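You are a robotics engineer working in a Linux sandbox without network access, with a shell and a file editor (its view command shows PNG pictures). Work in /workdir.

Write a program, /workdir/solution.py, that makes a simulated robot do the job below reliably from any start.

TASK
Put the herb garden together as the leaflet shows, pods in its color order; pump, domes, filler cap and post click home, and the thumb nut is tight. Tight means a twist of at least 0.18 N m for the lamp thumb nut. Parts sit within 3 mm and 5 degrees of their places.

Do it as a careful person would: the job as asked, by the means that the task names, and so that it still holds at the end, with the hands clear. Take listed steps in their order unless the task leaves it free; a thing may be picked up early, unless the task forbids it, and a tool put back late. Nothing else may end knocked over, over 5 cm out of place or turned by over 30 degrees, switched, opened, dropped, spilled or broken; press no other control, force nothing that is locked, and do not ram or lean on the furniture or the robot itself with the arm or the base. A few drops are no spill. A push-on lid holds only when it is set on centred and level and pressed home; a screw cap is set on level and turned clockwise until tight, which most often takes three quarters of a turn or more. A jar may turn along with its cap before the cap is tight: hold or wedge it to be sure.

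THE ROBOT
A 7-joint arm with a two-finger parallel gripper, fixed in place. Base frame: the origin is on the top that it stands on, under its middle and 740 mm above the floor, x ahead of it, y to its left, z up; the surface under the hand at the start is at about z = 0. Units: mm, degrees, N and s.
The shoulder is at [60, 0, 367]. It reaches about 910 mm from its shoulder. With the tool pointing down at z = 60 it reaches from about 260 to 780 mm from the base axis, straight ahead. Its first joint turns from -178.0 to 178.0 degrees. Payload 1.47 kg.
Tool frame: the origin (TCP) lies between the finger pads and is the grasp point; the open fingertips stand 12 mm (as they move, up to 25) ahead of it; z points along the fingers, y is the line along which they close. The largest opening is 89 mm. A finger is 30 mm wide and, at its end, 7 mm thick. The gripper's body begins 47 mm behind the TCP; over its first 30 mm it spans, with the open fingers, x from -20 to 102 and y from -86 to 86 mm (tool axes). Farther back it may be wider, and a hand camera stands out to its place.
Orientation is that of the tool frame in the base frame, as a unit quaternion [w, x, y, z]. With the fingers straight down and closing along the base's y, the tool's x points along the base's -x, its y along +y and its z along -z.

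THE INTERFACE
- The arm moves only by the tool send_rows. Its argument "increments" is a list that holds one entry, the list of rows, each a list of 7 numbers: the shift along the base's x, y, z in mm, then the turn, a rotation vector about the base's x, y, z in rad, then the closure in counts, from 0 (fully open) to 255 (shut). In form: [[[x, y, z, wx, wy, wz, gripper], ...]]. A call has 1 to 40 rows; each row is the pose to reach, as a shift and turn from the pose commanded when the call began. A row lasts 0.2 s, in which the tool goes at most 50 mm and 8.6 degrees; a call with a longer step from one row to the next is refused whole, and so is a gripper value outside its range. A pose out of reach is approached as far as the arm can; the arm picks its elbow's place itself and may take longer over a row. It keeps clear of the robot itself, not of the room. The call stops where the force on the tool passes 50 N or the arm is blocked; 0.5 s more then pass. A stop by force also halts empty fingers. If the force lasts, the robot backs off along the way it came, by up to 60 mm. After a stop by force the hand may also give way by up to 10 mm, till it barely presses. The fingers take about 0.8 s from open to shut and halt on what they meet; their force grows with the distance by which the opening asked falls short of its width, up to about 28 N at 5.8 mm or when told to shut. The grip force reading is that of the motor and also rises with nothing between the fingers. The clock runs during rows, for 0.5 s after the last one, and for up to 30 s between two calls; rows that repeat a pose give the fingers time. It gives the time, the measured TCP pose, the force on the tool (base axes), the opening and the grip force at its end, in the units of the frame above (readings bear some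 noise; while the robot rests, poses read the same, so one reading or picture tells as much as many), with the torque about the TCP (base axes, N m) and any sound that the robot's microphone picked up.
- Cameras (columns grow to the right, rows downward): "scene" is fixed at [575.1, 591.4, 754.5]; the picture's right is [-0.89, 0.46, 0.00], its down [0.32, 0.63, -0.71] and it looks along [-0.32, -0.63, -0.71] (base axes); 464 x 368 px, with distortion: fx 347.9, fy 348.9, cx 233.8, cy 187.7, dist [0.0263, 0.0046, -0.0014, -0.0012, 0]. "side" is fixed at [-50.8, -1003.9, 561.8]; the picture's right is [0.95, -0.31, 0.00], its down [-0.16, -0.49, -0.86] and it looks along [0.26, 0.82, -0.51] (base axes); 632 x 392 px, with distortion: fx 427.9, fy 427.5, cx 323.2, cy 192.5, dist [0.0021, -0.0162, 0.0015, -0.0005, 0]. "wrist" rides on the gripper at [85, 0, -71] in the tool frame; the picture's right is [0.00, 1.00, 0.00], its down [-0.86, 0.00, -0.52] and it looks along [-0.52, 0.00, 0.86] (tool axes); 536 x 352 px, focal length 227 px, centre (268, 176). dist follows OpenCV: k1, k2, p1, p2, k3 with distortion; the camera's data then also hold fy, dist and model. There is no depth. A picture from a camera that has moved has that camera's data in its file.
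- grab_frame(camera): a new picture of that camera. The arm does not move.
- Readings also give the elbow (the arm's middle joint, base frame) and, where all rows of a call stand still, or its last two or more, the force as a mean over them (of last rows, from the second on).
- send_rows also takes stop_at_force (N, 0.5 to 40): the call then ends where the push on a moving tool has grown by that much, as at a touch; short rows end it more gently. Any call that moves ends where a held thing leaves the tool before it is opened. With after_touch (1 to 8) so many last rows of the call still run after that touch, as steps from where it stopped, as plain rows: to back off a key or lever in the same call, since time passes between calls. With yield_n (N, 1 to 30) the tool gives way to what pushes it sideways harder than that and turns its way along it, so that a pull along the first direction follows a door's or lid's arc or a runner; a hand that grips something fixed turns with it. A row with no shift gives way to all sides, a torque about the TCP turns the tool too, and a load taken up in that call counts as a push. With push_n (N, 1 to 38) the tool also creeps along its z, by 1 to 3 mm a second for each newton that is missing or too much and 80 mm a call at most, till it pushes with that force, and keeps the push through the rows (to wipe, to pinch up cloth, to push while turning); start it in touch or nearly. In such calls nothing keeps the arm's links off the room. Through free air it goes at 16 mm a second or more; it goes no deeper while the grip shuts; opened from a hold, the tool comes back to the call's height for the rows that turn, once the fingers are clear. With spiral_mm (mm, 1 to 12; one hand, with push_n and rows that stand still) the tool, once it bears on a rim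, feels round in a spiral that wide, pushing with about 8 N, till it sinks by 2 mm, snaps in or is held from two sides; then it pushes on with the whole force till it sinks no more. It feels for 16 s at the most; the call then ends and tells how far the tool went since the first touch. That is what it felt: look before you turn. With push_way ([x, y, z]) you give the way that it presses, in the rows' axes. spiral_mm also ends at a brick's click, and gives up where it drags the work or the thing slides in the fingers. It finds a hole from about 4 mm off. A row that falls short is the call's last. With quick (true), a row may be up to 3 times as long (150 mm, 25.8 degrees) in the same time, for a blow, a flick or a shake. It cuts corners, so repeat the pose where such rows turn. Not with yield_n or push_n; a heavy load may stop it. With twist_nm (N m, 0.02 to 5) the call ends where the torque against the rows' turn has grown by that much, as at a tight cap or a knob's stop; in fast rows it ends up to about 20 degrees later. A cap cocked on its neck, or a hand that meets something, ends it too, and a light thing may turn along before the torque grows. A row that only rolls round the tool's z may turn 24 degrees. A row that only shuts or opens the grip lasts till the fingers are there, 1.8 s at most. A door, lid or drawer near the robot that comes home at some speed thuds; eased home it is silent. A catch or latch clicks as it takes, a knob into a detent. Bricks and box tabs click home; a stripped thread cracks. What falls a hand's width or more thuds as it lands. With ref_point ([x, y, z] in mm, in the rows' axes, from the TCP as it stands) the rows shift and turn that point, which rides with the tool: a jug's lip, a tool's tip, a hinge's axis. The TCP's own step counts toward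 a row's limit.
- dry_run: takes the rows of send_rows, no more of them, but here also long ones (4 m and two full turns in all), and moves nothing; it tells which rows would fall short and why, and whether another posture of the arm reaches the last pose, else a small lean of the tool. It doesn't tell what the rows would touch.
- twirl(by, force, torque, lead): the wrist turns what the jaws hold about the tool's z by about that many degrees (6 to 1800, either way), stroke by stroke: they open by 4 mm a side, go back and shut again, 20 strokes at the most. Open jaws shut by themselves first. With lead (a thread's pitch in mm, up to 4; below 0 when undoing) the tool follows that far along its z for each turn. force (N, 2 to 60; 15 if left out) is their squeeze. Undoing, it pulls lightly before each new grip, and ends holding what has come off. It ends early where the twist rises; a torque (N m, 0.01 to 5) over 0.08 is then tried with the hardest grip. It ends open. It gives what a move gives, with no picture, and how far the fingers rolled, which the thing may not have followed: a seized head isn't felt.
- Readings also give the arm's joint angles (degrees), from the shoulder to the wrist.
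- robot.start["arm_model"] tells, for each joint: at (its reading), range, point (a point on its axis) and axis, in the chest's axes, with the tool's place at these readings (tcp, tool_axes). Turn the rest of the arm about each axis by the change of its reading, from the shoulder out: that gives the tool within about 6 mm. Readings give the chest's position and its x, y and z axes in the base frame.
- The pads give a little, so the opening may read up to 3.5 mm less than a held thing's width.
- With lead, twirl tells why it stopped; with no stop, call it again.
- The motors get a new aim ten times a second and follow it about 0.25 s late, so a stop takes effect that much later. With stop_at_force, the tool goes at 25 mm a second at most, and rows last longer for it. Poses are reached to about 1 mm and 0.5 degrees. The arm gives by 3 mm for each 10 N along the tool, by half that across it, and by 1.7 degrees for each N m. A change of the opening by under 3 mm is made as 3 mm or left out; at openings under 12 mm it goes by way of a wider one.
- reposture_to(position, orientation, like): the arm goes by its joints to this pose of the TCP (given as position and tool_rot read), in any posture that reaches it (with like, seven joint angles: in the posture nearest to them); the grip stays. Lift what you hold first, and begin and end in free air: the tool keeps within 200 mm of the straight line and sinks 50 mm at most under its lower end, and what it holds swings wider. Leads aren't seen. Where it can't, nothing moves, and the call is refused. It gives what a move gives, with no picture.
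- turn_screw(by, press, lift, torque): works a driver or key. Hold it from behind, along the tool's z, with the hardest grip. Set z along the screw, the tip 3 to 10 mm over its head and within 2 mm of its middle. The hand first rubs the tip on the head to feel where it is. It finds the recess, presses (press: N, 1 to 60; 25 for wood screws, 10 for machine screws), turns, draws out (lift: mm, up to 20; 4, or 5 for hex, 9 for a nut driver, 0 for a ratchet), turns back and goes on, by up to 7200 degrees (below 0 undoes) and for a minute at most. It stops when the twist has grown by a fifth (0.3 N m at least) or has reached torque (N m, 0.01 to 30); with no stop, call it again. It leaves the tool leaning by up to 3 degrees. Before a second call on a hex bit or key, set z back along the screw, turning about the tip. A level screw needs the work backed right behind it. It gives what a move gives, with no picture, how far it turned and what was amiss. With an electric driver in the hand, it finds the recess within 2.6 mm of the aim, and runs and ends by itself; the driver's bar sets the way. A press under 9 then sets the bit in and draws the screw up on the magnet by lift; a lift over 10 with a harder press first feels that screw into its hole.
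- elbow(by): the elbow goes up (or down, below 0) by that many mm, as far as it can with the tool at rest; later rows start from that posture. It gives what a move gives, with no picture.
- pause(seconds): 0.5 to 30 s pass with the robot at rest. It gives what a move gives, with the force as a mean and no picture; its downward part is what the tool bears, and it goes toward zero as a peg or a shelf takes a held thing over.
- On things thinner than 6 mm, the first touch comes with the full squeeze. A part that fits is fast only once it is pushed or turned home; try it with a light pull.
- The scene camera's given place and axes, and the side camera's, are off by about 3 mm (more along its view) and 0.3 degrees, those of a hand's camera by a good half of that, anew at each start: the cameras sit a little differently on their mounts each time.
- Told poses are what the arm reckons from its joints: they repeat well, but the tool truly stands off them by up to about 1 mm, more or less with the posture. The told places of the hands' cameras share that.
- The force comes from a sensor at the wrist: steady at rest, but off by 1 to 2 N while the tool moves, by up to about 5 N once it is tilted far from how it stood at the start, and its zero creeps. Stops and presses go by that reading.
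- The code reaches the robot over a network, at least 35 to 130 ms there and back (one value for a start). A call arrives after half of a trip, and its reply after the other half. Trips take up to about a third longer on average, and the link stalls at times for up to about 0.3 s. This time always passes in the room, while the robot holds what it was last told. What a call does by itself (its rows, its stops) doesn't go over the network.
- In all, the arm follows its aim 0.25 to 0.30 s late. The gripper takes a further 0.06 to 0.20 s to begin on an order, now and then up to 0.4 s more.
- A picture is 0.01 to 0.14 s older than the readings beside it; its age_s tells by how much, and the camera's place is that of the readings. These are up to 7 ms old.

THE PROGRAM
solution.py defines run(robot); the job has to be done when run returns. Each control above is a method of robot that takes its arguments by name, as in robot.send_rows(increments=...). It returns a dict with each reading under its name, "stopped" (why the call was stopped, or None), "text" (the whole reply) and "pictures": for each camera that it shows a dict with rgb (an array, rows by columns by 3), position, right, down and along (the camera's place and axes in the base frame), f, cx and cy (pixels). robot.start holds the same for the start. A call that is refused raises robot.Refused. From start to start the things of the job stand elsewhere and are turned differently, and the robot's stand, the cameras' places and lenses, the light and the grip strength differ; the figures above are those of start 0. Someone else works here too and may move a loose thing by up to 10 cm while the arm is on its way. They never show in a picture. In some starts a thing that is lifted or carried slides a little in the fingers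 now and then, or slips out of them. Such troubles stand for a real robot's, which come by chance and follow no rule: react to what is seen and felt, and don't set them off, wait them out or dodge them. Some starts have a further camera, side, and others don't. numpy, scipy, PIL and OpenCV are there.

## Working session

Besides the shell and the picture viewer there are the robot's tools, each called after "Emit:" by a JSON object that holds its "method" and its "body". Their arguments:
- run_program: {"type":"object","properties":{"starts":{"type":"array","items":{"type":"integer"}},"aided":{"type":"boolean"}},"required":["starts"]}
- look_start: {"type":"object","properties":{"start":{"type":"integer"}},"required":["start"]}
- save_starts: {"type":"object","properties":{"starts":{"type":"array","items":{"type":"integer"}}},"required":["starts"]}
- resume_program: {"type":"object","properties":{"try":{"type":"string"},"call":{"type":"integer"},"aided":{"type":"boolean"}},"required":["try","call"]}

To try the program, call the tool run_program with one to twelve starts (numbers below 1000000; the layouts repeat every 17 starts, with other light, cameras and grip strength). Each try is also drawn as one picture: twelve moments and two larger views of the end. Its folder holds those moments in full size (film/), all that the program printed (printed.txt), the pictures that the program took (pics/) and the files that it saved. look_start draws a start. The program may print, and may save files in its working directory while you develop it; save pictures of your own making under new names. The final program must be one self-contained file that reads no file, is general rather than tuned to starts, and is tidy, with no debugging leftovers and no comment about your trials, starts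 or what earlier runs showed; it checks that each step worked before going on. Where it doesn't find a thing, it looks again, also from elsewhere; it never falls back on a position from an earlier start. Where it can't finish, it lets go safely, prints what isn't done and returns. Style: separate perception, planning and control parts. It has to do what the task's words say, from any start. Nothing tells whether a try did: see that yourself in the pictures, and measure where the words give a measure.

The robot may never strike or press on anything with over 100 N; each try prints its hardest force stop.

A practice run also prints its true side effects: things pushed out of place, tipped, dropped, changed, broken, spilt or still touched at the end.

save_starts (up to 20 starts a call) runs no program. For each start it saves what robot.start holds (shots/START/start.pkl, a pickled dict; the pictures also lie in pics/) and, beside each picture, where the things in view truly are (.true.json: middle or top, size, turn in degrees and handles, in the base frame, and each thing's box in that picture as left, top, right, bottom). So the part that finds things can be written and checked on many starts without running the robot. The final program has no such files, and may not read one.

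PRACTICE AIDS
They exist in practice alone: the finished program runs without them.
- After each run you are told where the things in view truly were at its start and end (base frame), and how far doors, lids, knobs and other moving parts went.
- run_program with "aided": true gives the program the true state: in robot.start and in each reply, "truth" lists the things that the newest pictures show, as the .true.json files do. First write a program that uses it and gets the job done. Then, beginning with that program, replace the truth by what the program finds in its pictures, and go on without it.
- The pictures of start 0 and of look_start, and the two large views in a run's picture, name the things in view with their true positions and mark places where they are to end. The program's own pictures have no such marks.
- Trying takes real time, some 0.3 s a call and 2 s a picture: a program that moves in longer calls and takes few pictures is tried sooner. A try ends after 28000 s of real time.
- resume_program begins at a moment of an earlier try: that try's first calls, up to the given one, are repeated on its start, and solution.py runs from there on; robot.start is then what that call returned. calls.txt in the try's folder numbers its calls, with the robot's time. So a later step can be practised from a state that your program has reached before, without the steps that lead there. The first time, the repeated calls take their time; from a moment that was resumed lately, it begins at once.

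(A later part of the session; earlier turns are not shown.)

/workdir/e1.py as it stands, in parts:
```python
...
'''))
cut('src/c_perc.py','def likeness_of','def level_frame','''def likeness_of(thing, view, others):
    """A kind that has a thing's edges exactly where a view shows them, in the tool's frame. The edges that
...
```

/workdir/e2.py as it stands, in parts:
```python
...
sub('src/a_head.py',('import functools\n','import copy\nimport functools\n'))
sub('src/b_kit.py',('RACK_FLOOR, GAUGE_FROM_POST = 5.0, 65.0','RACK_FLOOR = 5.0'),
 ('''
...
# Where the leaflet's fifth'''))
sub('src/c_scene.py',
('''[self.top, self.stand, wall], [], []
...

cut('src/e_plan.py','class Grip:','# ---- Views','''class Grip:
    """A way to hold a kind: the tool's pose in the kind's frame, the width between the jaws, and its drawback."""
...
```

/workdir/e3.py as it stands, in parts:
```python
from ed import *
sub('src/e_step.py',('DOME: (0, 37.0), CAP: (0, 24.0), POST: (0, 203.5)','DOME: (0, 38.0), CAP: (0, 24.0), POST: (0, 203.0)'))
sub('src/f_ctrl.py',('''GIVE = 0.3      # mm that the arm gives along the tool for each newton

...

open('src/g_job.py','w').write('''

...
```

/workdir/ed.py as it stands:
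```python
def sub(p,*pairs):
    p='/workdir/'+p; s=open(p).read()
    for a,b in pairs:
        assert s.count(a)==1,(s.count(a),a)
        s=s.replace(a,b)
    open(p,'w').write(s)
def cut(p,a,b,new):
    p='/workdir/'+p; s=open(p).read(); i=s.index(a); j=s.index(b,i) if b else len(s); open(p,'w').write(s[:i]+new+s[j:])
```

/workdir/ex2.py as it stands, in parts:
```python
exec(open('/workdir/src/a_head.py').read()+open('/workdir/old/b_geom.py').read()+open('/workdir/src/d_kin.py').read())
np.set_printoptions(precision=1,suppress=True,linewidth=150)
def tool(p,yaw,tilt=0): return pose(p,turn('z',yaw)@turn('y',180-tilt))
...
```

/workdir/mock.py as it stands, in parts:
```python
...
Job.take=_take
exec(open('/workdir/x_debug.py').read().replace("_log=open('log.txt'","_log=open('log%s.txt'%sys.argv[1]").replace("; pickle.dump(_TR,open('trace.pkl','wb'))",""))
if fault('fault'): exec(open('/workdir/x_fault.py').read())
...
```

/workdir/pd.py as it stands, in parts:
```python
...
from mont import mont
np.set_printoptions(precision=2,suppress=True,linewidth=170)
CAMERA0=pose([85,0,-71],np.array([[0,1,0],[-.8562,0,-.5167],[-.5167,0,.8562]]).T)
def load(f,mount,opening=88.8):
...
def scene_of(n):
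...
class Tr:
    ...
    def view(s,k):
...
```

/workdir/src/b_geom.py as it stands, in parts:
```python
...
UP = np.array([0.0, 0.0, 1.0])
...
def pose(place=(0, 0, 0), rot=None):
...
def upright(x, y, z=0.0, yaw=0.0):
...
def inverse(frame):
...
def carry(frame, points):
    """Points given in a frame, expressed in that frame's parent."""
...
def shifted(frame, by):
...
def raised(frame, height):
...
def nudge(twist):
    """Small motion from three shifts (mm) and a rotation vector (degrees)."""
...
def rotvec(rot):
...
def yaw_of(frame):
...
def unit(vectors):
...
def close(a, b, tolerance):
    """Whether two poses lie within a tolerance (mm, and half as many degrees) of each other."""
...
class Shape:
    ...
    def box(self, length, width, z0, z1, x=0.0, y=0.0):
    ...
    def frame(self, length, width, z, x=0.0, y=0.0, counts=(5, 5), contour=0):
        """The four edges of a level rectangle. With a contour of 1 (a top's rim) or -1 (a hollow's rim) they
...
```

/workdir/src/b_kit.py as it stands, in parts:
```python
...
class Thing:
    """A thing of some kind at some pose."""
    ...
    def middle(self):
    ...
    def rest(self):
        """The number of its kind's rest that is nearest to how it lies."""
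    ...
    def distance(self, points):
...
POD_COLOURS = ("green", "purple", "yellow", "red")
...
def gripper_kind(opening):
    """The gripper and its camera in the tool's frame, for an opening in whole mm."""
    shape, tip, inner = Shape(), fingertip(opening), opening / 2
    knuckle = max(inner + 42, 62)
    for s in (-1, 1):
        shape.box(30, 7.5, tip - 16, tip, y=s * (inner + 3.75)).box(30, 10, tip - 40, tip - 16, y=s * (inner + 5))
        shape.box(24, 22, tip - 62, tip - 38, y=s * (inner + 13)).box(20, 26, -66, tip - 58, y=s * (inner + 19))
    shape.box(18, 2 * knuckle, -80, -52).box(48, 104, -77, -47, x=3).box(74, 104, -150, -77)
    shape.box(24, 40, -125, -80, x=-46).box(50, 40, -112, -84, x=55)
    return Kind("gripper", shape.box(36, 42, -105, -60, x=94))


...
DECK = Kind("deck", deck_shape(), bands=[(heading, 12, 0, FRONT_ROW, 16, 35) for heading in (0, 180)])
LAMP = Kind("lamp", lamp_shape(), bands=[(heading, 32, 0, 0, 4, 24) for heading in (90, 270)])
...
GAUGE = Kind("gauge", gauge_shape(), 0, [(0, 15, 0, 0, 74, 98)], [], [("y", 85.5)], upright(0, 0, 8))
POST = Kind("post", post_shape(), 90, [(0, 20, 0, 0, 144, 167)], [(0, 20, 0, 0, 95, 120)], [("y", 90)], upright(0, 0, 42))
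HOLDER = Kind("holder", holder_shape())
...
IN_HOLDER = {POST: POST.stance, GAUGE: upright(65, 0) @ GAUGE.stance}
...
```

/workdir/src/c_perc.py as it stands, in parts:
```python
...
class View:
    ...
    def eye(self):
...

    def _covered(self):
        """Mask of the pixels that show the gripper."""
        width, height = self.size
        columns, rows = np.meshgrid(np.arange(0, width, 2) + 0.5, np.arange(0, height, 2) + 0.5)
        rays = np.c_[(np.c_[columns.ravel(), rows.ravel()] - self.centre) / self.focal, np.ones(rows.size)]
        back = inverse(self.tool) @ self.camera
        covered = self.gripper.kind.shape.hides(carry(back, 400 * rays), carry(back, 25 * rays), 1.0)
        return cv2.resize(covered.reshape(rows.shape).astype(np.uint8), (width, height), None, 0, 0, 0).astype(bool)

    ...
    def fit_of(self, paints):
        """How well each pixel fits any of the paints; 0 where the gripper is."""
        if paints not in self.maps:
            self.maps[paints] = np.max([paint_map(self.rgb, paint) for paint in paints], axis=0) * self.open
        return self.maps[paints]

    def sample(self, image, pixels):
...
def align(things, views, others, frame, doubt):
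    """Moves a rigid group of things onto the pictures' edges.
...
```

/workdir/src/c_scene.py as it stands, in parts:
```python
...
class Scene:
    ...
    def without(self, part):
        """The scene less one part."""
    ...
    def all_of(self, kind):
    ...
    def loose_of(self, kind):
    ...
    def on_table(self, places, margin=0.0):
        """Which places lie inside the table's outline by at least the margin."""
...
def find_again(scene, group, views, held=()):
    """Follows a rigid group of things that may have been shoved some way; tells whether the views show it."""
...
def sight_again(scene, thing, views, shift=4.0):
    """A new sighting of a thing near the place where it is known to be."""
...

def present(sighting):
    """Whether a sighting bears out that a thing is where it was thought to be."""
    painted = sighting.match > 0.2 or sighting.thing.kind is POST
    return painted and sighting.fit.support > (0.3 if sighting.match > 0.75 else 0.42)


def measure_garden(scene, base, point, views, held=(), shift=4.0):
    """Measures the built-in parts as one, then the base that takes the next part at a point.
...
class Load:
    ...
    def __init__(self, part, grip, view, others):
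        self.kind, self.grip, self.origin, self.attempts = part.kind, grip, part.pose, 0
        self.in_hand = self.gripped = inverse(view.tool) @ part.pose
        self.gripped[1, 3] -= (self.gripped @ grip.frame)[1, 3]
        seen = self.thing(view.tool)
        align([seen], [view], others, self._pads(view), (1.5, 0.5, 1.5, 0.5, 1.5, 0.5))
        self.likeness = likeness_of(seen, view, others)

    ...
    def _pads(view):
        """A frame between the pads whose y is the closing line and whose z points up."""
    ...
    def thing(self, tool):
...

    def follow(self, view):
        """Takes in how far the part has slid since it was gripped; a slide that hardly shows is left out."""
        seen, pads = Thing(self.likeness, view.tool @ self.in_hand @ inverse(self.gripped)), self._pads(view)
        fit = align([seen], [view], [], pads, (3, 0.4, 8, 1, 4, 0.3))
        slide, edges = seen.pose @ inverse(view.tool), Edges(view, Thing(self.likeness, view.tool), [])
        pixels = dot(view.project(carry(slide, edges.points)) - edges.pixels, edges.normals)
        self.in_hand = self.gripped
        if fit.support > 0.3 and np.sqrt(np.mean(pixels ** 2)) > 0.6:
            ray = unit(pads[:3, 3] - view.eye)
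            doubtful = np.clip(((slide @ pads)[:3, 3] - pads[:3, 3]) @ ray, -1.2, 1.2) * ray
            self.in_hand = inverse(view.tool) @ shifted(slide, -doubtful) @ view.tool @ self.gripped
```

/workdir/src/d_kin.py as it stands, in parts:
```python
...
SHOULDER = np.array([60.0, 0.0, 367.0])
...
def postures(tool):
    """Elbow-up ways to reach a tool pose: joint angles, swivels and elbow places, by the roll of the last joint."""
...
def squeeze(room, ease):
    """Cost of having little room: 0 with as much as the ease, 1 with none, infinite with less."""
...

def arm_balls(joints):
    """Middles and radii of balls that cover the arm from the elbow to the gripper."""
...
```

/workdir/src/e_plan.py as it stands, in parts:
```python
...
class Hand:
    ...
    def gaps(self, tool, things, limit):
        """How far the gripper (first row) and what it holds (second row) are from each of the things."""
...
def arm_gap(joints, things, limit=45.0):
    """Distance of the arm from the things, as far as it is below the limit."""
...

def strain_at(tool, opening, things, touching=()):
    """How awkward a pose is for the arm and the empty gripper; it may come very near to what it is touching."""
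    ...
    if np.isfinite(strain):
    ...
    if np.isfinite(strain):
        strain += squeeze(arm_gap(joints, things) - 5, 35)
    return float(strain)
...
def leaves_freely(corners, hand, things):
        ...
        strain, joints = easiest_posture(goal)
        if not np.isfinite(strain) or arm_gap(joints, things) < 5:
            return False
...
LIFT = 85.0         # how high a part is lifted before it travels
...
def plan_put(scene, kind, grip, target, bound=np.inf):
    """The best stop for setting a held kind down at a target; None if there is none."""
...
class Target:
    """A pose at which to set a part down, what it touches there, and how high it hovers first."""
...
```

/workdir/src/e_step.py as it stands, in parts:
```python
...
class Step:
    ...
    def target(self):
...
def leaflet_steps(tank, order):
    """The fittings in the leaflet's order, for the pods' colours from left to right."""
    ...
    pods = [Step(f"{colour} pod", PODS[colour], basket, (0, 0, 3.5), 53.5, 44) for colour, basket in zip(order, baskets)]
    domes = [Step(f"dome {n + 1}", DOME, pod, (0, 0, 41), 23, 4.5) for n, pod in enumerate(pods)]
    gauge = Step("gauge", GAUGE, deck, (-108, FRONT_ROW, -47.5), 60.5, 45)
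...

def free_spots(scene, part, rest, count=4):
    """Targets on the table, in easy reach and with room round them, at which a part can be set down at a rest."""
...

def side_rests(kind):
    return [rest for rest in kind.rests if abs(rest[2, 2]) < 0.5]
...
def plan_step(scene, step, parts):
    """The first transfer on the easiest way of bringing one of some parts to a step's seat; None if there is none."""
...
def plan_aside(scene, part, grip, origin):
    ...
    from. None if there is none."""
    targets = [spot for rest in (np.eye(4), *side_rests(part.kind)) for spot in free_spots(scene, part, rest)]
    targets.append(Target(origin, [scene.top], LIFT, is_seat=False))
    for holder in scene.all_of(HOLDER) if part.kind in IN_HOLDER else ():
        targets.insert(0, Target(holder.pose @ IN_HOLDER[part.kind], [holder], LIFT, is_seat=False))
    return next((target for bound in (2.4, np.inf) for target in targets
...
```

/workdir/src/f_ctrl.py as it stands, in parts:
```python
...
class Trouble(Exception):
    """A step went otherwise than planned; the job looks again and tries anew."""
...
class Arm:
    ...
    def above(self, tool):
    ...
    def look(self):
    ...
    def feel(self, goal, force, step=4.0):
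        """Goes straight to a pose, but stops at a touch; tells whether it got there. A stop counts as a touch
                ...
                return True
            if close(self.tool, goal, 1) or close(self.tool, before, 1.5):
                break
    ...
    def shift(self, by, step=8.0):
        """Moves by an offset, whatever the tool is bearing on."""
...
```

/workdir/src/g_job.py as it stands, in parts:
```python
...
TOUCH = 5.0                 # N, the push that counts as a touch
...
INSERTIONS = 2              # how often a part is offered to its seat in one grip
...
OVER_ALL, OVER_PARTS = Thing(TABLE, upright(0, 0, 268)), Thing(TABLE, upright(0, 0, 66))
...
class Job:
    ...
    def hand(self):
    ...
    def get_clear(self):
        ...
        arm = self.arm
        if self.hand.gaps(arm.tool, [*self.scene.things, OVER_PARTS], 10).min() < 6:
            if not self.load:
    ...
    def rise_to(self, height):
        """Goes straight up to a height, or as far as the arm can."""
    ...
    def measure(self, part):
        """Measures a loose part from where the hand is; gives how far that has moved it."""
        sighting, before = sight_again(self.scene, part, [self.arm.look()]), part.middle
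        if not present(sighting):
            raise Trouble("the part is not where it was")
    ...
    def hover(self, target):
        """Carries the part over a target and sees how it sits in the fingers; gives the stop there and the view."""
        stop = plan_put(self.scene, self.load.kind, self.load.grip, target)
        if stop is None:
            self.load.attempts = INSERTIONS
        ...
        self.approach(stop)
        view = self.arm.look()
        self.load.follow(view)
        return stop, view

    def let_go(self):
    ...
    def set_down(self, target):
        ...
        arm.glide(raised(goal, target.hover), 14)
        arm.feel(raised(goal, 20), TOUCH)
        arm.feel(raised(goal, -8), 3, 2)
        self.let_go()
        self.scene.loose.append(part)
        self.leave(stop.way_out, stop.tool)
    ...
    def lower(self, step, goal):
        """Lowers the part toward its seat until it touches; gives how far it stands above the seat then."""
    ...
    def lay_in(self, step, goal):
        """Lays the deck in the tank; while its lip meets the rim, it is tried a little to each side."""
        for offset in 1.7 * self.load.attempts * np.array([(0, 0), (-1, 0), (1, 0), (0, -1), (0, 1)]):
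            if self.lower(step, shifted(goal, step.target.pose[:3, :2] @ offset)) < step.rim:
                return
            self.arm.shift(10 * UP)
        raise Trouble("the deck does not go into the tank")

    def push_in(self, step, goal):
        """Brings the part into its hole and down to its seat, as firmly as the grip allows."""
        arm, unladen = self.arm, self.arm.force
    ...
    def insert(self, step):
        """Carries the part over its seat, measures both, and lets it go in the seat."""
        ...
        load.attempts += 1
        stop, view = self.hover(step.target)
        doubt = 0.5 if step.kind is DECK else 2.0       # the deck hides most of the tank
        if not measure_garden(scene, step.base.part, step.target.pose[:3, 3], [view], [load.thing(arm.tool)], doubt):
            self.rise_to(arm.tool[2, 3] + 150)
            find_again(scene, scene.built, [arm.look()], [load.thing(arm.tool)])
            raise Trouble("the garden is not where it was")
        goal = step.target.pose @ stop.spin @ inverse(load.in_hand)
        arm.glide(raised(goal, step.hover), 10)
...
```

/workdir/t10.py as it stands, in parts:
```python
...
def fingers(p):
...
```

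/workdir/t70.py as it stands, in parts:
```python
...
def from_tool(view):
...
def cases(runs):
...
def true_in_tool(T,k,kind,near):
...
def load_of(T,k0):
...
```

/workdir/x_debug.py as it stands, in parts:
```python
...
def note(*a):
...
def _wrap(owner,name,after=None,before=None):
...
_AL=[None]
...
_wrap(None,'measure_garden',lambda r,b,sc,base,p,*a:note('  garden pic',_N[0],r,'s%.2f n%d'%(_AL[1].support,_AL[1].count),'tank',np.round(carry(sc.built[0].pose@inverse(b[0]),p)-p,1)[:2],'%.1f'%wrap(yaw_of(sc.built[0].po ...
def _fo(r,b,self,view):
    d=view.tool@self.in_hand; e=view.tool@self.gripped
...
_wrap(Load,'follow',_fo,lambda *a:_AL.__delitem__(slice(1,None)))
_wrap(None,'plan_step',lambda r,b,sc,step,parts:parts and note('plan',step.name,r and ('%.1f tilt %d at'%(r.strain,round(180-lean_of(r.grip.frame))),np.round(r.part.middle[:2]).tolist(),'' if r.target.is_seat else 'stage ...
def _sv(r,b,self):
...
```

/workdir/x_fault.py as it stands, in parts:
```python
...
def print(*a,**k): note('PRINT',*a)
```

```bash
cd /workdir && cat > t71.py <<'E'
import pickle,numpy as np
np.set_printoptions(precision=1,suppress=True,linewidth=200)
for run,k,n,name,tr,res in pickle.load(open('/tmp/t70.pkl','rb')):
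    s0=res[0]; b=max(res[1:],key=lambda r:r[0]-0.003*np.linalg.norm(r[2])-0.004*np.linalg.norm(r[3]))
    if b[0]-s0[0]>0.04 or (tr and np.linalg.norm(tr[0])>2.2) or s0[0]<0.55:
        print(run[9:],k,n,name[:6],'true',tr and (tr[0],tr[1]),'| %.2f'%s0[0],s0[2],'| %.2f'%b[0],b[2],b[3])
E
python3 t71.py
```

```text
52 23 1 deck true (array([ -1.1,   1.7, -16. ]), 2) | 0.04 [-0.5 -0.  -0. ] | 0.63 [ -0.1   1.1 -14.4] [ 2.5  0.4 -0.2]
52 24 2 deck true (array([ -0.8,   3.2, -17.8]), 5) | 0.13 [-0.1 -0.5 -0.3] | 0.65 [ -0.    2.  -16.3] [ 4.7 -0.3 -0.4]
52 25 3 deck true (array([ -0.6,   1.8, -17.5]), 5) | 0.10 [ 0.2 -0.8 -0.8] | 0.65 [  0.4   1.5 -16.5] [ 4.3 -0.2 -0.1]
53 22 1 pump true (array([ 0.3, -0.7, -4.7]), 1) | 0.37 [0.7 0.3 0.4] | 0.74 [ 2.7  0.5 -7.4] [-0.8 -0.2 -0.1]
53 69 1 dome true (array([ 0.1, -0. , -4.8]), 1) | 0.32 [ 0.  -0.2  0.6] | 0.70 [ 0.6 -0.4 -4.4] [-0.2  4.1 -0. ]
53 73 1 dome true (array([-0.7,  0.4, -4.9]), 0) | 0.35 [-0.8  0.1  0.8] | 0.72 [-0.1 -0.1 -4.7] [1.5 4.4 0.2]
53 89 1 post true None | 0.56 [ 0.9 -0.  -0.2] | 0.64 [-1.9  0.4 -3.5] [0.4 1.5 0. ]
54 24 1 basket true (array([ 1.1,  0.4, -0.8]), 0) | 0.57 [ 1.  -0.5 -0.6] | 0.61 [ 1.7 -0.5 -1.4] [-0.   0.7 -0. ]
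54 28 1 basket true (array([ 0.5, -0.3, -0.1]), 0) | 0.43 [ 0.4 -0.2 -0.3] | 0.43 [ 0.4 -0.2 -0.4] [-0.1  0.5 -0. ]
54 72 1 gauge true (array([-1.3, -0. ,  1. ]), 1) | 0.77 [-1.3 -0.6  0.2] | 0.84 [-2.  -0.6 -0. ] [-0.   2.2 -0. ]
54 83 1 lamp true (array([-1. , -0.5, -0.2]), 0) | 0.72 [-0.6 -0.4  0. ] | 0.78 [-2.4 -0.6  2. ] [-0.6  1.   0.1]
56 17 1 pump true (array([-0.8, -0.4,  0.8]), 1) | 0.62 [-0.8 -0.1  0.1] | 0.69 [-0.4 -0.   1.1] [0.4 4.8 0.1]
56 59 1 dome true (array([-0.6,  0.3,  0.8]), 0) | 0.73 [ 0.4 -0.6  0.6] | 0.83 [ 0.4 -0.6  1. ] [0.3 3.1 0. ]
56 71 1 dome true (array([-0.3, -0.3,  0.2]), 1) | 0.80 [ 0.1 -0.3  0.5] | 0.86 [-0.2 -0.3  0.8] [0.2 1.7 0. ]
57 17 1 pump true (array([-0.6, -0.7,  0.3]), 0) | 0.54 [ 0.4 -0.2  0. ] | 0.54 [ 0.6 -0.2 -0.2] [-0.1  0.   0.1]
57 24 1 basket true (array([-1.1,  0. , -0.6]), 0) | 0.59 [-0.1 -0.  -0.3] | 0.64 [ 0.7 -0.1 -1.5] [-0.2  1.1  0. ]
57 28 1 basket true (array([ 0.8, -0.1, -0.3]), 0) | 0.45 [ 0.6  0.1 -0. ] | 0.45 [ 0.9  0.1 -0.3] [ 0.  -0.2  0. ]
57 71 1 gauge true (array([-0.6,  0.5, -2. ]), 0) | 0.48 [-1.3  0.2  0.4] | 0.86 [-0.3  0.2 -2. ] [-0.1  1.3  0. ]
59 55 1 basket true (array([ 2.8,  1.5, -2.6]), 3) | 0.64 [ 1.8 -0.4 -2. ] | 0.83 [ 2.6 -0.7 -2.4] [-0.4 -2.6  0. ]
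59 87 1 dome true None | 0.61 [-0.5  0.8  0.2] | 0.74 [-0.7  1.1  0.7] [0.4 2.4 0. ]
61 65 2 dome true (array([4.5, 0.1, 0.7]), 19) | 0.34 [1.8 0.1 0.5] | 0.61 [3.3 0.3 2.8] [-0.4 17.7 -0.1]
61 66 3 dome true (array([-0.4,  0.2,  2.8]), 1) | 0.40 [-0.   0.  -0.2] | 0.81 [ 0.2 -0.4  3.5] [1.3 3.8 0.1]
61 113 1 post true None | 0.50 [-0.8  0.   0.5] | 0.80 [-0.5  0.3  4.2] [-0.1  0.4 -0. ]
61 127 1 lamp true (array([ 0.4,  1.7, -0.3]), 0) | 0.56 [0.2 0.4 0.4] | 0.66 [-0.1  0.5  2. ] [-0.1  2.2 -0. ]
62 20 1 pump true (array([ 0.9, -0. ,  0.6]), 1) | 0.64 [-0.1  0.1  0.1] | 0.71 [ 0.1 -0.1  0.4] [0.  2.1 0. ]
62 92 1 dome true (array([-1. , -0. ,  0.1]), 1) | 0.65 [-0.4  0.3  1.6] | 0.74 [-1.3  0.3  3.1] [1.2 1.4 0. ]
63 36 1 basket true (array([-3.2,  1.1,  1.2]), 3) | 0.25 [-1.3 -0.2  0.4] | 0.37 [-3.4 -0.3  1.6] [-0.1 -2.3 -0. ]
63 40 1 basket true (array([1.5, 0.7, 0.3]), 1) | 0.47 [0.1 0.  0.2] | 0.48 [0.  0.  0.3] [0.1 0.5 0. ]
63 68 1 dome true (array([-0.5,  0.5, -0.2]), 1) | 0.52 [-0.4 -0.1 -0.2] | 0.58 [-1.   0.1  0.2] [-0.9  2.4  0.1]
63 72 1 dome true (array([-0.2,  1.2, -0.4]), 1) | 0.59 [ 0.4  0.1 -0.2] | 0.65 [0.4 0.1 0.1] [-0.3  4.  -0. ]
63 76 1 dome true (array([-0.4,  0.5,  0.5]), 0) | 0.59 [ 0.5  0.  -0.2] | 0.65 [ 0.6 -0.1 -0.1] [1. 2. 0.]
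63 80 1 dome true None | 0.52 [-0.1 -0.1  0.1] | 0.60 [ 0.1 -0.4  0.7] [2.9 5.4 0.3]
63 110 2 post true None | 0.51 [1.  0.4 1. ] | 0.65 [0.5 1.4 1.6] [ 1.1 -0.7  0. ]
63 111 3 post true None | 0.52 [1.5 0.7 0.5] | 0.56 [-3.3  0.8 -2.3] [ 0.9  6.3 -0. ]
63 153 1 post true None | 0.54 [ 0.2 -0.5  0.3] | 0.65 [ 1.3 -0.5  1.4] [-0.4  0.1  0. ]
```

```bash
cd /workdir && cat > e80.py <<'E'
from ed import *
# J
sub('src/c_perc.py',("""        if paints not in self.maps:
""","""        if paints not in self.maps:
            if len(self.maps) > 5:
                self.maps.clear()
"""),
("""    def _covered(self):""","""    def from_tool(self):
        \"\"\"The same view with the tool's frame in place of the base frame.\"\"\"
        own = copy.copy(self)
        own.told, own.tool, own.gripper = inverse(self.tool) @ self.told, np.eye(4), Thing(self.gripper.kind, np.eye(4))
        return own

    def _covered(self):"""))
# A, F
cut('src/c_scene.py','    def follow(self, view):',None,'''    def follow(self, views):
        """Takes in how the part has slid since it was gripped. The more it would have had to move, and the less
        that goes with its weight, the better the views have to show it."""
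        pads, views = inverse(views[0].tool) @ self._pads(views[0]), [view.from_tool() for view in views]
        foot, offsets = self.gripped[:3, 3], carry(inverse(pads) @ self.gripped, self.kind.skin)
        swing = np.degrees(1.5 / np.hypot(offsets[:, 0], offsets[:, 2]).max())
        guesses = [(0, 0, (0.8, 0.4, 0.8, 0.3, swing, 0.3))]
        guesses += [(sink, 0, (0.8, 0.5, 5, 2 * swing + 2, swing, 0.3)) for sink in (4, 12, 19)]
        guesses += [(sink, pivot, (3, 0.5, 6, 1.5, 7, 0.3)) for sink in (0, 10) for pivot in (0, -13, 13)]
        best, self.in_hand = 0.25, self.gripped
        for sink, pivot, doubt in guesses:
            seen = Thing(self.likeness, pads @ nudge((0, 0, -sink, 0, pivot, 0)) @ inverse(pads))
            support = align([seen], views, [], pads, doubt).support
            x, y, z = (carry(seen.pose, foot) - foot) @ pads[:3, :3]
            score = support - 0.025 * np.hypot(x, y) - max(0.02 * z, -0.005 * z)
            if score > best:
                best, self.in_hand = score, seen.pose @ self.gripped
''')
sub('src/c_scene.py',('''def present(sighting):
    """Whether a sighting bears out that a thing is where it was thought to be."""
    painted = sighting.match > 0.2 or sighting.thing.kind is POST
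    return painted and sighting.fit.support > (0.3 if sighting.match > 0.75 else 0.42)''',
'''def present(sighting, plain=0.75):
    """Whether a sighting bears out that a thing is where it was thought to be. Where its paints match plainly,
    fewer of its edges have to."""
    painted = sighting.match > 0.2 or sighting.thing.kind is POST
    return painted and sighting.fit.support > (0.3 if sighting.match > plain else 0.42)'''))
# C
sub('src/b_kit.py',("box(20, 26, -66, tip - 58, y=s * (inner + 19))","box(20, 36, -66, tip - 55, y=s * (inner + 24))"))
# D
sub('src/d_kin.py',('''def arm_balls(joints):''','''def drifted_postures(tool, joints):
    """The two furthest postures into which the arm may drift from some joint angles, with its elbow all but still.
    They lie far apart where the wrist is nearly straight."""
    others, swivels, _ = postures(tool)
    rolls = np.abs(others[:, 6] - joints[6])
    return others[(rolls < 46) & (np.abs(swivels - swivels[rolls.argmin()]) < 6)][[0, -1]]


def arm_balls(joints):'''))
sub('src/e_plan.py',('''def strain_at(tool,''','''def drift_gap(tool, joints, things):
    """Distance of the arm from the things at a tool pose, however its posture drifts from the one planned."""
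    return min(arm_gap(angles, things) for angles in (joints, *drifted_postures(tool, joints)))


def strain_at(tool,'''),
("squeeze(arm_gap(joints, things) - 5, 35)","squeeze(drift_gap(tool, joints, things) - 5, 35)"),
("or arm_gap(joints, things) < 5:","or drift_gap(goal, joints, things) < 5:"))
# E
sub('src/f_ctrl.py',("if close(self.tool, goal, 1) or close(self.tool, before, 1.5):","if close(self.tool, goal, 1) or close(self.tool, before, 1.5) or \"blocked\" in str(self.stopped):"))
# G
sub('src/e_step.py',('DOME, pod, (0, 0, 41), 23, 4.5) for n, pod in enumerate(pods)]','DOME, basket, (0, 0, 44.5), 23, 4.5) for n, basket in enumerate(baskets)]'))
E
python3 e80.py && cat > t72.py <<'E'
exec(open('/workdir/t70.py').read().split("if __name__")[0])
for T,k0,ks in cases(sys.argv[1:]):
    L=load_of(T,k0); a=true_in_tool(T,k0,L.kind,L.thing(T.tr[k0][2]).middle)
    for k in ks:
        v=T.view(k); pads=inverse(v.tool)@L._pads(v); L.in_hand=L.gripped; b=true_in_tool(T,k,L.kind,L.thing(v.tool).middle)
        L.follow([v]); m=L.kind.middle; d=(carry(L.in_hand,m)-carry(L.gripped,m))@pads[:3,:3]; f=(L.in_hand-L.gripped)[:3,3]@pads[:3,:3]
        tr=None if a is None or b is None else (b[0]-a[0])@pads[:3,:3]
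        if np.linalg.norm(f)>1.8 or (tr is not None and np.linalg.norm(tr)>2.2): print(os.path.basename(T.d)[9:],k,k-k0,L.kind.name[:6],'true',tr,b and b[1],'est',d,'foot',f,np.degrees(rotvec((inverse(pads)@L.in_hand@inverse(L.gripped)@pads)[:3,:3])))
E
sed -i 's/precision=2/precision=1/' pd.py; timeout 550 python3 t72.py '034_*'
```

```text
52 23 1 deck true [ -1.1   1.7 -16. ] 2 est [ -0.1   1.1 -14.5] foot [ -0.2   1.9 -14.4] [ 2.5  0.3 -0.2]
52 24 2 deck true [ -0.8   3.2 -17.8] 5 est [  0.1   2.2 -17.1] foot [ -0.    3.3 -17.1] [ 3.7  0.3 -0.5]
52 25 3 deck true [ -0.6   1.8 -17.5] 5 est [  0.5   1.7 -16.8] foot [  0.4   2.8 -16.8] [ 3.4  0.2 -0.1]
53 22 1 pump true [ 0.3 -0.7 -4.7] 1 est [ 1.7  0.6 -6.1] foot [ 1.4  0.4 -6.1] [-0.6  0.8 -0. ]
53 29 1 deck true [ 0.8 -1.1 -1.3] 0 est [ 1.4 -0.8 -0.9] foot [ 1.3 -0.8 -0.9] [0.  0.1 0.3]
53 69 1 dome true [ 0.1 -0.  -4.8] 1 est [ 0.6 -0.4 -4.5] foot [-0.4 -0.5 -4.5] [-0.4  3.1  0. ]
53 73 1 dome true [-0.7  0.4 -4.9] 0 est [-0.2 -0.1 -4.7] foot [-1.3  0.4 -4.7] [1.6 3.4 0. ]
53 89 1 post true None None est [-0.3  0.  -2.2] foot [ 1.3 -0.1 -2.2] [-0.1 -0.9 -0. ]
54 24 1 basket true [ 1.1  0.4 -0.8] 0 est [ 1.7 -0.5 -1.4] foot [ 1.4 -0.5 -1.4] [-0.   0.7 -0. ]
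54 72 1 gauge true [-1.3 -0.   1. ] 1 est [-2.  -0.6 -0. ] foot [-3.9 -0.6 -0. ] [-0.   2.2 -0. ]
54 76 1 filler true None None est [ 1.3 -0.2 -1.4] foot [ 1.4 -0.2 -1.4] [ 0.1 -0.4  0. ]
54 79 1 post true None None est [ 1.2 -0.5 -0. ] foot [ 1.4 -1.2 -0. ] [-0.4 -0.1 -0. ]
56 75 1 gauge true [-0.4 -0.1  0.7] 0 est [-1.1 -0.3 -0.7] foot [-2.1 -0.4 -0.7] [-0.1  1.2  0. ]
56 82 1 post true None None est [ 1.4  0.2 -2.2] foot [-0.4 -0.4 -2.2] [-0.4  1.  -0. ]
57 48 1 yellow true [ 0.3 -0.6  1.1] 1 est [-1.4 -0.1  1. ] foot [-1.6 -0.2  1. ] [-0.2  0.4 -0. ]
57 67 1 dome true [-0.9 -0.2 -0.2] 1 est [-1.8 -0.1  0.3] foot [-2.1 -0.1  0.3] [ 0.  1. -0.]
57 71 1 gauge true [-0.6  0.5 -2. ] 0 est [-0.3  0.2 -2. ] foot [-1.4  0.1 -2. ] [-0.1  1.3  0. ]
57 75 1 filler true None None est [ 1.6  0.7 -0.2] foot [ 1.8  0.7 -0.2] [ 0.2 -0.5  0. ]
57 85 1 thumb  true None None est [ 0.6 -0.2 -2.2] foot [ 0.6 -0.2 -2.2] [-0.   0.2 -0. ]
59 55 1 basket true [ 2.8  1.5 -2.6] 3 est [ 2.5 -0.7 -2.4] foot [ 3.7 -0.9 -2.4] [-0.4 -2.4  0. ]
59 87 1 dome true None None est [-0.5  0.8  0.4] foot [-0.9  1.9  0.4] [3.4 1.  0. ]
59 98 1 post true None None est [ 0.2 -1.3  0.5] foot [ 1.3 -1.7  0.5] [-0.2 -0.6  0. ]
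61 65 2 dome true [4.5 0.1 0.7] 19 est [3.3 0.3 2.9] foot [-2.3  0.2  3.7] [-0.2 17.7 -0. ]
61 66 3 dome true [-0.4  0.2  2.8] 1 est [ 0.3 -0.3  3.4] foot [-0.8 -0.1  3.5] [ 0.6  3.4 -0. ]
61 98 2 post true None None est [-0.  -0.3 -0.2] foot [-1.9 -0.1 -0.2] [0.1 1.1 0.1]
61 113 1 post true None None est [-1.2  0.1  1.8] foot [-1.5 -0.9  1.8] [-0.5  0.2  0. ]
61 134 1 thumb  true None None est [ 0.6 -0.4 -2.2] foot [ 0.4 -0.4 -2.2] [0.1 0.9 0. ]
61 137 1 thumb  true None None est [-0.1 -0.3 -2.1] foot [-0.1 -0.3 -2.1] [ 0.2 -0.3 -0. ]
62 92 1 dome true [-1.  -0.   0.1] 1 est [ 2.   0.5 -2. ] foot [ 0.7 -0.  -2. ] [-1.8  4.1 -0.2]
62 111 1 post true None None est [ 0.1  0.7 -0.2] foot [-3.   0.9 -0.1] [0.1 1.7 0.1]
63 36 1 basket true [-3.2  1.1  1.2] 3 est [-3.4 -0.3  1.6] foot [-2.2 -0.3  1.6] [-0.  -2.3 -0. ]
63 44 1 basket true [ 1.1 -1.2 -0.8] 0 est [ 1.1 -0.2 -2. ] foot [ 0.3 -0.1 -2. ] [ 0.2  1.6 -0. ]
63 102 1 gauge true [-1.   0.7 -0.6] 1 est [-1.2 -0.4  0.2] foot [-2.5 -0.4  0.2] [0.1 1.4 0. ]
63 109 1 post true None None est [0.7 0.6 0.1] foot [2.  1.3 0.1] [ 0.4 -0.8 -0. ]
63 110 2 post true None None est [-0.8  1.4 -0.1] foot [-3.5  3.5 -0. ] [1.2 1.6 0. ]
63 111 3 post true None None est [1.4 0.7 0.5] foot [1.7 1.6 0.5] [ 0.5 -0.2 -0. ]
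63 153 1 post true None None est [ 1.3 -0.5  1.4] foot [ 1.2 -1.2  1.4] [-0.3  0.1  0. ]
```

```bash
cd /workdir && cat > t73.py <<'E'
exec(open('/workdir/t70.py').read().split("if __name__")[0])
R={}
for T,k0,ks in cases(sys.argv[1:]):
    L=load_of(T,k0); k=ks[0]
    v=T.view(k); pads=inverse(v.tool)@L._pads(v); L.in_hand=L.gripped; b=true_in_tool(T,k,L.kind,L.thing(v.tool).middle); a=true_in_tool(T,k0,L.kind,L.thing(T.tr[k0][2]).middle)
    if a is None or b is None: continue
    L.follow([v]); m=L.kind.middle; g=carry(L.gripped,m); d=carry(L.in_hand,m)-g
    ray=unit(pads[:3,3]-v.from_tool().eye); dp=carry(L.in_hand@inverse(L.gripped),pads[:3,3])-pads[:3,3]; d2=d-np.clip(dp@ray,-1.2,1.2)*ray; tr=b[0]-a[0]
    R.setdefault(L.kind.name[-3:],[]).append([(x-tr)@pads[:3,:3] for x in (0*d,d,d2)]+[(g+x-b[0])@pads[:3,:3] for x in (0*d,d,d2)])
np.set_printoptions(precision=2)
for k,e in R.items():
    e=np.array(e); print(k,len(e),'slide err x: none/new/shrunk',np.sqrt((e[:,:3,0]**2).mean(0)),'abs err x (std)',e[:,3:,0].std(0),'y',e[:,3:,1].std(0))
E
timeout 550 python3 t73.py '034_*'
```

```text
ump 11 slide err x: none/new/shrunk [0.73 0.98 0.71] abs err x (std) [0.68 0.68 0.65] y [0.42 0.53 0.53]
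eck 9 slide err x: none/new/shrunk [0.54 0.61 0.43] abs err x (std) [0.92 0.84 1.08] y [0.6  0.56 0.56]
ket 33 slide err x: none/new/shrunk [1.08 0.8  0.73] abs err x (std) [1.16 0.67 0.73] y [0.48 0.52 0.52]
pod 34 slide err x: none/new/shrunk [0.74 0.9  0.76] abs err x (std) [0.82 0.91 0.8 ] y [0.6  0.51 0.51]
ome 25 slide err x: none/new/shrunk [0.54 0.9  0.74] abs err x (std) [0.67 0.66 0.6 ] y [0.44 0.56 0.56]
uge 8 slide err x: none/new/shrunk [0.72 0.8  0.56] abs err x (std) [0.65 0.74 0.6 ] y [0.39 0.42 0.42]
amp 9 slide err x: none/new/shrunk [0.58 0.51 0.42] abs err x (std) [0.98 0.96 0.87] y [0.87 0.63 0.63]
```

```bash
cd /workdir && cat > e81.py <<'E'
from ed import *
cut('src/c_scene.py','        best, self.in_hand = 0.25, self.gripped',None,'''        best, slide = 0.25, np.eye(4)
        for sink, pivot, doubt in guesses:
            seen = Thing(self.likeness, pads @ nudge((0, 0, -sink, 0, pivot, 0)) @ inverse(pads))
            support = align([seen], views, [], pads, doubt).support
            x, y, z = (carry(seen.pose, foot) - foot) @ pads[:3, :3]
            score = support - 0.025 * np.hypot(x, y) - max(0.02 * z, -0.005 * z)
            if score > best:
                best, slide = score, seen.pose
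        ray = unit(pads[:3, 3] - views[0].eye)      # a small slide along this line hardly shows, and is left out
        doubtful = np.clip((slide @ pads - pads)[:3, 3] @ ray, -1.2, 1.2) * ray
        self.in_hand = shifted(slide, -doubtful) @ self.gripped
''')
sub('src/g_job.py',
('''        """Carries the part over a target and sees how it sits in the fingers; gives the stop there and the view."""
        stop = plan_put(self.scene, self.load.kind, self.load.grip, target)
''','''        """Carries the part over a target and sees, against two backgrounds, how it sits in the fingers.
        Gives the stop there and the views."""
        arm, stop = self.arm, plan_put(self.scene, self.load.kind, self.load.grip, target)
'''),
('''        view = self.arm.look()
        self.load.follow(view)
        return stop, view
''','''        views = [arm.look()]
        self.rise_to(arm.tool[2, 3] + 30)
        views.append(arm.look())
        self.load.follow(views)
        return stop, views
'''),
('''        arm.feel(raised(goal, 20), TOUCH)
        arm.feel(raised(goal, -8), 3, 2)
        self.let_go()
''','''        if arm.feel(raised(goal, 20), TOUCH):
            arm.feel(raised(goal, -8), 3, 2)
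        if arm.above(goal) > 12 * (1 + self.load.refusals):
            self.load.refusals += 1
            raise Trouble("the part meets something on its way down")
        self.let_go()
'''),
('''        stop, view = self.hover(step.target)
        doubt = 0.5 if step.kind is DECK else 2.0       # the deck hides most of the tank
        if not measure_garden(scene, step.base.part, step.target.pose[:3, 3], [view], [load.thing(arm.tool)], doubt):
            self.rise_to(arm.tool[2, 3] + 150)
            find_again(scene, scene.built, [arm.look()], [load.thing(arm.tool)])
            raise Trouble("the garden is not where it was")
''','''        stop, views = self.hover(step.target)
        doubt = 0.5 if step.kind is DECK else 2.0       # the deck hides most of the tank
        held = [load.thing(view.tool) for view in views]
        if not measure_garden(scene, step.base.part, step.target.pose[:3, 3], views, held, doubt):
            self.rise_to(arm.tool[2, 3] + 120)
            if not find_again(scene, scene.built, [arm.look()], [load.thing(arm.tool)]):
                load.attempts = INSERTIONS
            raise Trouble("the garden is not where it was")
'''),
('''        for offset in 1.7 * self.load.attempts * np.array([(0, 0), (-1, 0), (1, 0), (0, -1), (0, 1)]):
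            if self.lower(step, shifted(goal, step.target.pose[:3, :2] @ offset)) < step.rim:
                return
            self.arm.shift(10 * UP)
''','''        for offset in 1.7 * self.load.attempts * np.array([(0, 0), (-1, 0), (1, 0), (0, -1), (0, 1)]):
            height = self.lower(step, shifted(goal, step.target.pose[:3, :2] @ offset))
            if height < step.rim:
                return
            self.arm.shift(10 * UP)
            if height > step.entry + 3:
                break
'''),
("        if self.hand.gaps(arm.tool, [*self.scene.things, OVER_PARTS], 10).min() < 6:","        if self.hand.gaps(arm.tool, [*self.scene.things, OVER_PARTS], 25).min() < (20 if self.load else 6):"),
("        sighting, before = sight_again(self.scene, part, [self.arm.look()]), part.middle\n        if not present(sighting):","        sighting, before = sight_again(self.scene, part, [self.arm.look()]), part.middle\n        if not present(sighting, 0.45):"),
)
sub('src/c_scene.py',("""        self.kind, self.grip, self.origin, self.attempts = part.kind, grip, part.pose, 0
""","""        self.kind, self.grip, self.origin = part.kind, grip, part.pose
        self.attempts = self.refusals = 0       # how often it was offered to its seat, and could not be set down
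"""))
sub('src/e_step.py',("for holder in scene.all_of(HOLDER) if part.kind in IN_HOLDER else ():\n        targets.insert(0, Target(holder.pose @ IN_HOLDER[part.kind], [holder], LIFT, is_seat=False))",
"for holder in scene.all_of(HOLDER) if part.kind is GAUGE else ():\n        targets.insert(0, Target(holder.pose @ IN_HOLDER[GAUGE], [holder], LIFT, is_seat=False))"))
E
python3 e81.py && cat > t74.py <<'E'
"""is there room to put the large parts aside?"""
exec(open('/workdir/pd.py').read())
for n in map(int,sys.argv[1:]):
    sc=scene_of(n); out=[]; t0=time.time()
    for step in leaflet_steps(sc.built[0],POD_COLOURS):
        kind=step.kind; parts=sc.loose_of(kind)
        if not parts: step.part=Thing(kind,step.target.pose); sc.built.append(step.part); continue
        bp=parts[0]
        if kind in (DECK,LAMP,POST):
            best=plan_step(sc,step,parts); rest=sc.without(bp); held=Thing(kind,raised(step.target.pose,40))
            if best:
                spots=free_spots(rest,held,np.eye(4)); ok=[s for s in spots if plan_put(rest,kind,best.grip,s)]
                o=plan_put(rest,kind,best.grip,Target(bp.pose,[sc.top],LIFT,False))
                out.append('%s %d/%d origin %s'%(kind.name,len(ok),len(spots),bool(o)))
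            else: out.append(kind.name+' FAIL')
        sc.loose.remove(bp); bp.pose=step.target.pose; sc.built.append(bp); step.part=bp
    print(n,round(time.time()-t0),out,flush=True)
E
(timeout 550 python3 t74.py 0 1 2 3 4 5 6 7 8 & timeout 550 python3 t74.py 9 10 11 12 13 14 15 16; wait)
```

```text
9 5 ['deck 3/6 origin False', 'post 8/8 origin True', 'lamp 32/32 origin True']
0 6 ['deck 2/4 origin True', 'post 8/8 origin True', 'lamp 32/32 origin True']
10 5 ['deck 0/0 origin True', 'post 8/8 origin True', 'lamp 32/32 origin True']
1 5 ['deck 2/2 origin False', 'post 8/8 origin True', 'lamp 30/30 origin True']
11 3 ['post 8/8 origin True', 'lamp 32/32 origin True']
2 3 ['deck 2/2 origin True', 'post 8/8 origin True', 'lamp 32/32 origin True']
12 2 ['deck 0/0 origin True', 'lamp 32/32 origin True']
3 5 ['deck 2/2 origin False', 'post 8/8 origin True', 'lamp 32/32 origin True']
13 8 ['deck 1/2 origin True', 'lamp 30/30 origin True']
14 3 ['deck 1/2 origin False', 'lamp 32/32 origin True']
4 7 ['deck 0/2 origin False', 'post 8/8 origin True', 'lamp 32/32 origin True']
15 4 ['deck 2/2 origin False', 'post 8/8 origin True', 'lamp 32/32 origin True']
5 5 ['deck 0/0 origin False', 'post 8/8 origin True', 'lamp 32/32 origin True']
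6 3 ['deck 0/0 origin True', 'post 8/8 origin True', 'lamp 32/32 origin True']
16 13 ['deck 0/4 origin False', 'post 8/8 origin True', 'lamp 32/32 origin True']
7 11 ['deck 0/2 origin False', 'post 8/8 origin True', 'lamp 32/32 origin True']
8 3 ['deck 0/0 origin True', 'post 8/8 origin True', 'lamp 32/32 origin True']
```

```bash
cd /workdir && cat > e82.py <<'E'
from ed import *
cut('src/e_step.py','def free_spots(','def side_rests','''def footprint(kind, frame, step):
    """Mask of the cells of a grid, centred on the origin, that a kind covers at a pose."""
    reach = int(kind.radius / step) + 2
    cells = np.round(carry(frame, kind.skin)[:, :2] / step + reach).astype(np.int32)
    return cv2.fillConvexPoly(np.zeros((2 * reach + 1, 2 * reach + 1), np.uint8), cv2.convexHull(cells), 1)


def free_spots(scene, part, rest, count=4):
    """Targets on the table, in easy reach and with room round them, at which a part can be set down at a rest."""
    kind, stands, step = part.kind, rest[2, 2] > 0.9, 15.0
    if kind is GAUGE and stands:
        return []       # it cannot stand on its tip
    line = np.arange(-780, 781, step)
    places = np.stack(np.meshgrid(SHOULDER[0] + line, line, [0.0]), axis=-1).reshape(-1, 3)
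    inside, room = scene.on_table(places, 35), np.zeros(len(places), np.float32)
    room[inside] = np.min([thing.distance(places[inside] + height * UP)
                           for thing in scene.without(part).blinds for height in (15, 70, 140)], axis=0)
    centred = shifted(rest, -carry(rest, kind.middle) * (1, 1, 0))
    yaws = np.arange(0, (kind.period or 1) if stands else 360, 15 if kind is DECK else 45)
    frames = [upright(0, 0, 0, yaw_of(part.pose) + yaw) @ centred for yaw in yaws]
    rooms = np.array([cv2.erode(room.reshape(len(line), -1), footprint(kind, frame, step)).ravel() for frame in frames])
    ranges = np.linalg.norm(places[:, :2] - SHOULDER[:2], axis=1)
    costs = 3 * squeeze(rooms - 14, 90) + ((ranges - 430) / 220) ** 2 + ~scene.on_table(places, kind.radius + 60)
    costs += np.where(ranges < 680, np.linalg.norm(places[:, :2] - part.middle[:2], axis=1) / 900, np.inf)
    targets = []
    for _ in range(count):
        best = costs.min(axis=0).argmin()
        targets += [Target(shifted(frame, places[best]), [scene.top], LIFT, is_seat=False)
                    for frame, cost in zip(frames, costs[:, best]) if np.isfinite(cost)]
        costs[:, np.linalg.norm(places - places[best], axis=1) < 90] = np.inf
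    return targets


''')
sub('src/e_step.py',("for spot in free_spots(scene, part, rest)]\n","for spot in free_spots(scene, part, rest, 8)]\n"))
E
python3 e82.py; sed -i 's/free_spots(rest,held,np.eye(4))/free_spots(rest,held,np.eye(4),8)/' t74.py
(timeout 550 python3 t74.py 0 1 2 3 4 5 6 7 8 & timeout 550 python3 t74.py 9 10 11 12 13 14 15 16; wait)
```

```text
9 6 ['deck 17/22 origin False', 'post 16/16 origin True', 'lamp 61/61 origin True']
0 8 ['deck 19/20 origin True', 'post 16/16 origin True', 'lamp 62/62 origin True']
10 6 ['deck 8/8 origin True', 'post 16/16 origin True', 'lamp 62/62 origin True']
1 6 ['deck 8/8 origin False', 'post 16/16 origin True', 'lamp 50/50 origin True']
11 4 ['post 16/16 origin True', 'lamp 58/60 origin True']
2 4 ['deck 12/12 origin True', 'post 16/16 origin True', 'lamp 57/57 origin True']
12 3 ['deck 16/16 origin True', 'lamp 61/61 origin True']
3 6 ['deck 5/10 origin False', 'post 16/16 origin True', 'lamp 60/60 origin True']
4 9 ['deck 22/26 origin False', 'post 16/16 origin True', 'lamp 64/64 origin True']
13 19 ['deck 11/16 origin True', 'lamp 62/62 origin True']
5 6 ['deck 2/2 origin False', 'post 16/16 origin True', 'lamp 54/54 origin True']
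14 4 ['deck 20/20 origin False', 'lamp 53/53 origin True']
6 5 ['deck 16/18 origin True', 'post 16/16 origin True', 'lamp 59/59 origin True']
15 6 ['deck 23/24 origin False', 'post 16/16 origin True', 'lamp 61/61 origin True']
7 13 ['deck 23/24 origin False', 'post 16/16 origin True', 'lamp 63/63 origin True']
16 15 ['deck 11/12 origin False', 'post 16/16 origin True', 'lamp 62/62 origin True']
8 4 ['deck 10/10 origin True', 'post 16/16 origin True', 'lamp 61/61 origin True']
```

```bash
cd /workdir && python3 - <<'E'
from ed import *
cut('x_debug.py','def _fo(','_wrap(None,\'plan_step\'','''def _fo(r,b,self,views):
    v=views[0]; d=v.tool@self.in_hand; e=v.tool@self.gripped
    note('  slide',np.round(d[:3,3]-e[:3,3],1),np.round(np.degrees(rotvec(d[:3,:3]@e[:3,:3].T)),1),'s%.2f n%d'%(_AL[1].support,_AL[1].count))
_wrap(Load,'follow',_fo,lambda *a:_AL.__delitem__(slice(1,None)))
''')
E
(timeout 570 python3 p1.py 0 1 2 3 4 5 6 7 8 > /tmp/pa.txt 2>&1 & timeout 570 python3 p1.py 9 10 11 12 13 14 15 16 > /tmp/pb.txt 2>&1; wait); cat /tmp/pa.txt /tmp/pb.txt | cut -c1-330
```

```text
0 215 pump(stage):1.3/12[47+0s] pump:3.0/12[26+0s] deck:2.3/22 bask:1.6/22[10+0s] gree:1.6/22 dome:1.9/22[36+0s] press-dome:0.7/22 dome:1.8/22[26+0s] press-dome:1.0/12 dome:1.5/12[13+0s] press-dome:0.5/12 gaug:2.2/32[11+0s] lamp:2.0/0
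1 55 bask:2.8/32 gree(stage):2.7/32 yell:1.9/22 dome:1.0/0[10+0s] lamp:2.0/12
2 62 pump(stage):2.0/32 red :1.6/22 dome:0.9/0[7+0s] dome:2.0/12[10+0s] thum(stage):2.7/32
3 98 dome:1.6/12[33+0s] press-dome:0.6/12 dome:1.4/12[21+0s]
4 139 pump(stage):0.7/12[22+0s] pump:1.5/0 deck:1.7/22 red :1.9/22 dome:1.6/12[31+0s] press-dome:0.6/12 dome:1.5/12[22+0s] dome:1.3/12[11+1s] lamp:2.7/12
9 57 bask:2.0/22 dome:1.0/0[9+0s] dome:1.2/0[11+0s] dome:1.3/0[7+0s]
10 77 yell(stage):1.9/32 dome:1.0/0[7+0s] dome:1.4/0[15+0s] dome:1.4/0[8+0s] dome:2.1/22[10+0s] lamp:2.0/0 thum(stage):1.1/12
11 91 pump(stage):0.8/12[15+0s] deck:none dome:1.4/12[21+0s] dome:1.3/0[12+0s] dome:1.7/22 lamp:2.3/0 thum(stage):1.1/22
12 100 dome:1.8/12[39+0s] press-dome:0.7/12 dome:1.4/0[21+0s] gaug:none post:none thum(stage):0.7/12
13 88 deck:3.0/32[16+0s] dome:0.9/0[7+0s] dome:1.3/0[16+0s] dome:1.5/0[17+0s] gaug:none press-fill:0.7/12 post:none
14 67 bask:2.1/22 gree:1.9/22 dome:1.4/0[20+0s] dome:2.0/12[8+1s] gaug:none post:none
```

```bash
cd /workdir && cat > t75.py <<'E'
exec(open('/workdir/pd.py').read())
import cProfile,pstats
sc=scene_of(int(sys.argv[1]))
for step in leaflet_steps(sc.built[0],POD_COLOURS):
    if step.name==sys.argv[2]:
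        pr=cProfile.Profile(); pr.enable(); b=plan_step(sc,step,sc.loose_of(step.kind)); pr.disable(); print(b.strain)
        pstats.Stats(pr).sort_stats('cumtime').print_stats(22); break
    bp=sc.loose_of(step.kind)[0]; sc.loose.remove(bp); bp.pose=step.target.pose; sc.built.append(bp); step.part=bp
E
OMP_NUM_THREADS=1 timeout 500 python3 t75.py 3 'dome 1' | cut -c1-150; nproc; uptime
```

```text
1.6149299487287987
         39281485 function calls (39253778 primitive calls) in 46.902 seconds

   Ordered by: cumulative time
   List reduced from 227 to 22 due to restriction <22>

   ncalls  tottime  percall  cumtime  percall filename:lineno(function)
        1    0.000    0.000   46.902   46.902 /workdir/src/e_step.py:125(plan_step)
        4    0.000    0.000   46.388   11.597 /workdir/src/e_step.py:96(to_seat)
        4    0.003    0.001   46.388   11.597 /workdir/src/e_plan.py:353(plan_transfer)
      394    0.110    0.000   41.382    0.105 /workdir/src/e_plan.py:291(stops_at)
     8010    0.184    0.000   36.612    0.005 /workdir/src/e_plan.py:48(strain_at)
      204    0.014    0.000   30.550    0.150 /workdir/src/e_plan.py:306(plan_pick)
     7953    0.036    0.000   19.714    0.002 /workdir/src/e_plan.py:43(drift_gap)
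    11481    0.150    0.000   17.012    0.001 /workdir/src/e_plan.py:24(gaps)
   355300    2.479    0.000   17.005    0.000 /workdir/src/e_plan.py:5(gap)
74156/46616    0.038    0.000   16.324    0.000 {built-in method builtins.min}
    31812    0.024    0.000   16.125    0.001 /workdir/src/e_plan.py:45(<genexpr>)
    23859    2.758    0.000   16.101    0.001 /workdir/src/e_plan.py:32(arm_gap)
      190    0.002    0.000   16.079    0.085 /workdir/src/e_plan.py:322(plan_put)
    65139    4.191    0.000   12.025    0.000 /workdir/src/b_geom.py:225(distance)
    26147    3.842    0.000   10.818    0.000 /workdir/src/d_kin.py:38(postures)
    18194    0.642    0.000    8.762    0.000 /workdir/src/d_kin.py:83(easiest_posture)
  2821877    7.551    0.000    7.551    0.000 {method 'reduce' of 'numpy.ufunc' objects}
      383    0.051    0.000    4.857    0.013 /workdir/src/e_plan.py:81(way_out)
      388    0.001    0.000    4.752    0.012 {built-in method builtins.next}
      383    0.003    0.000    4.694    0.012 /workdir/src/e_plan.py:90(first_free)
      766    0.004    0.000    4.691    0.006 /workdir/src/e_plan.py:92(<genexpr>)
  1492818    4.377    0.000    4.665    0.000 /workdir/src/b_geom.py:34(carry)


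2
 02:36:10 up 14:11,  0 users,  load average: 1.18, 1.62, 1.14
```

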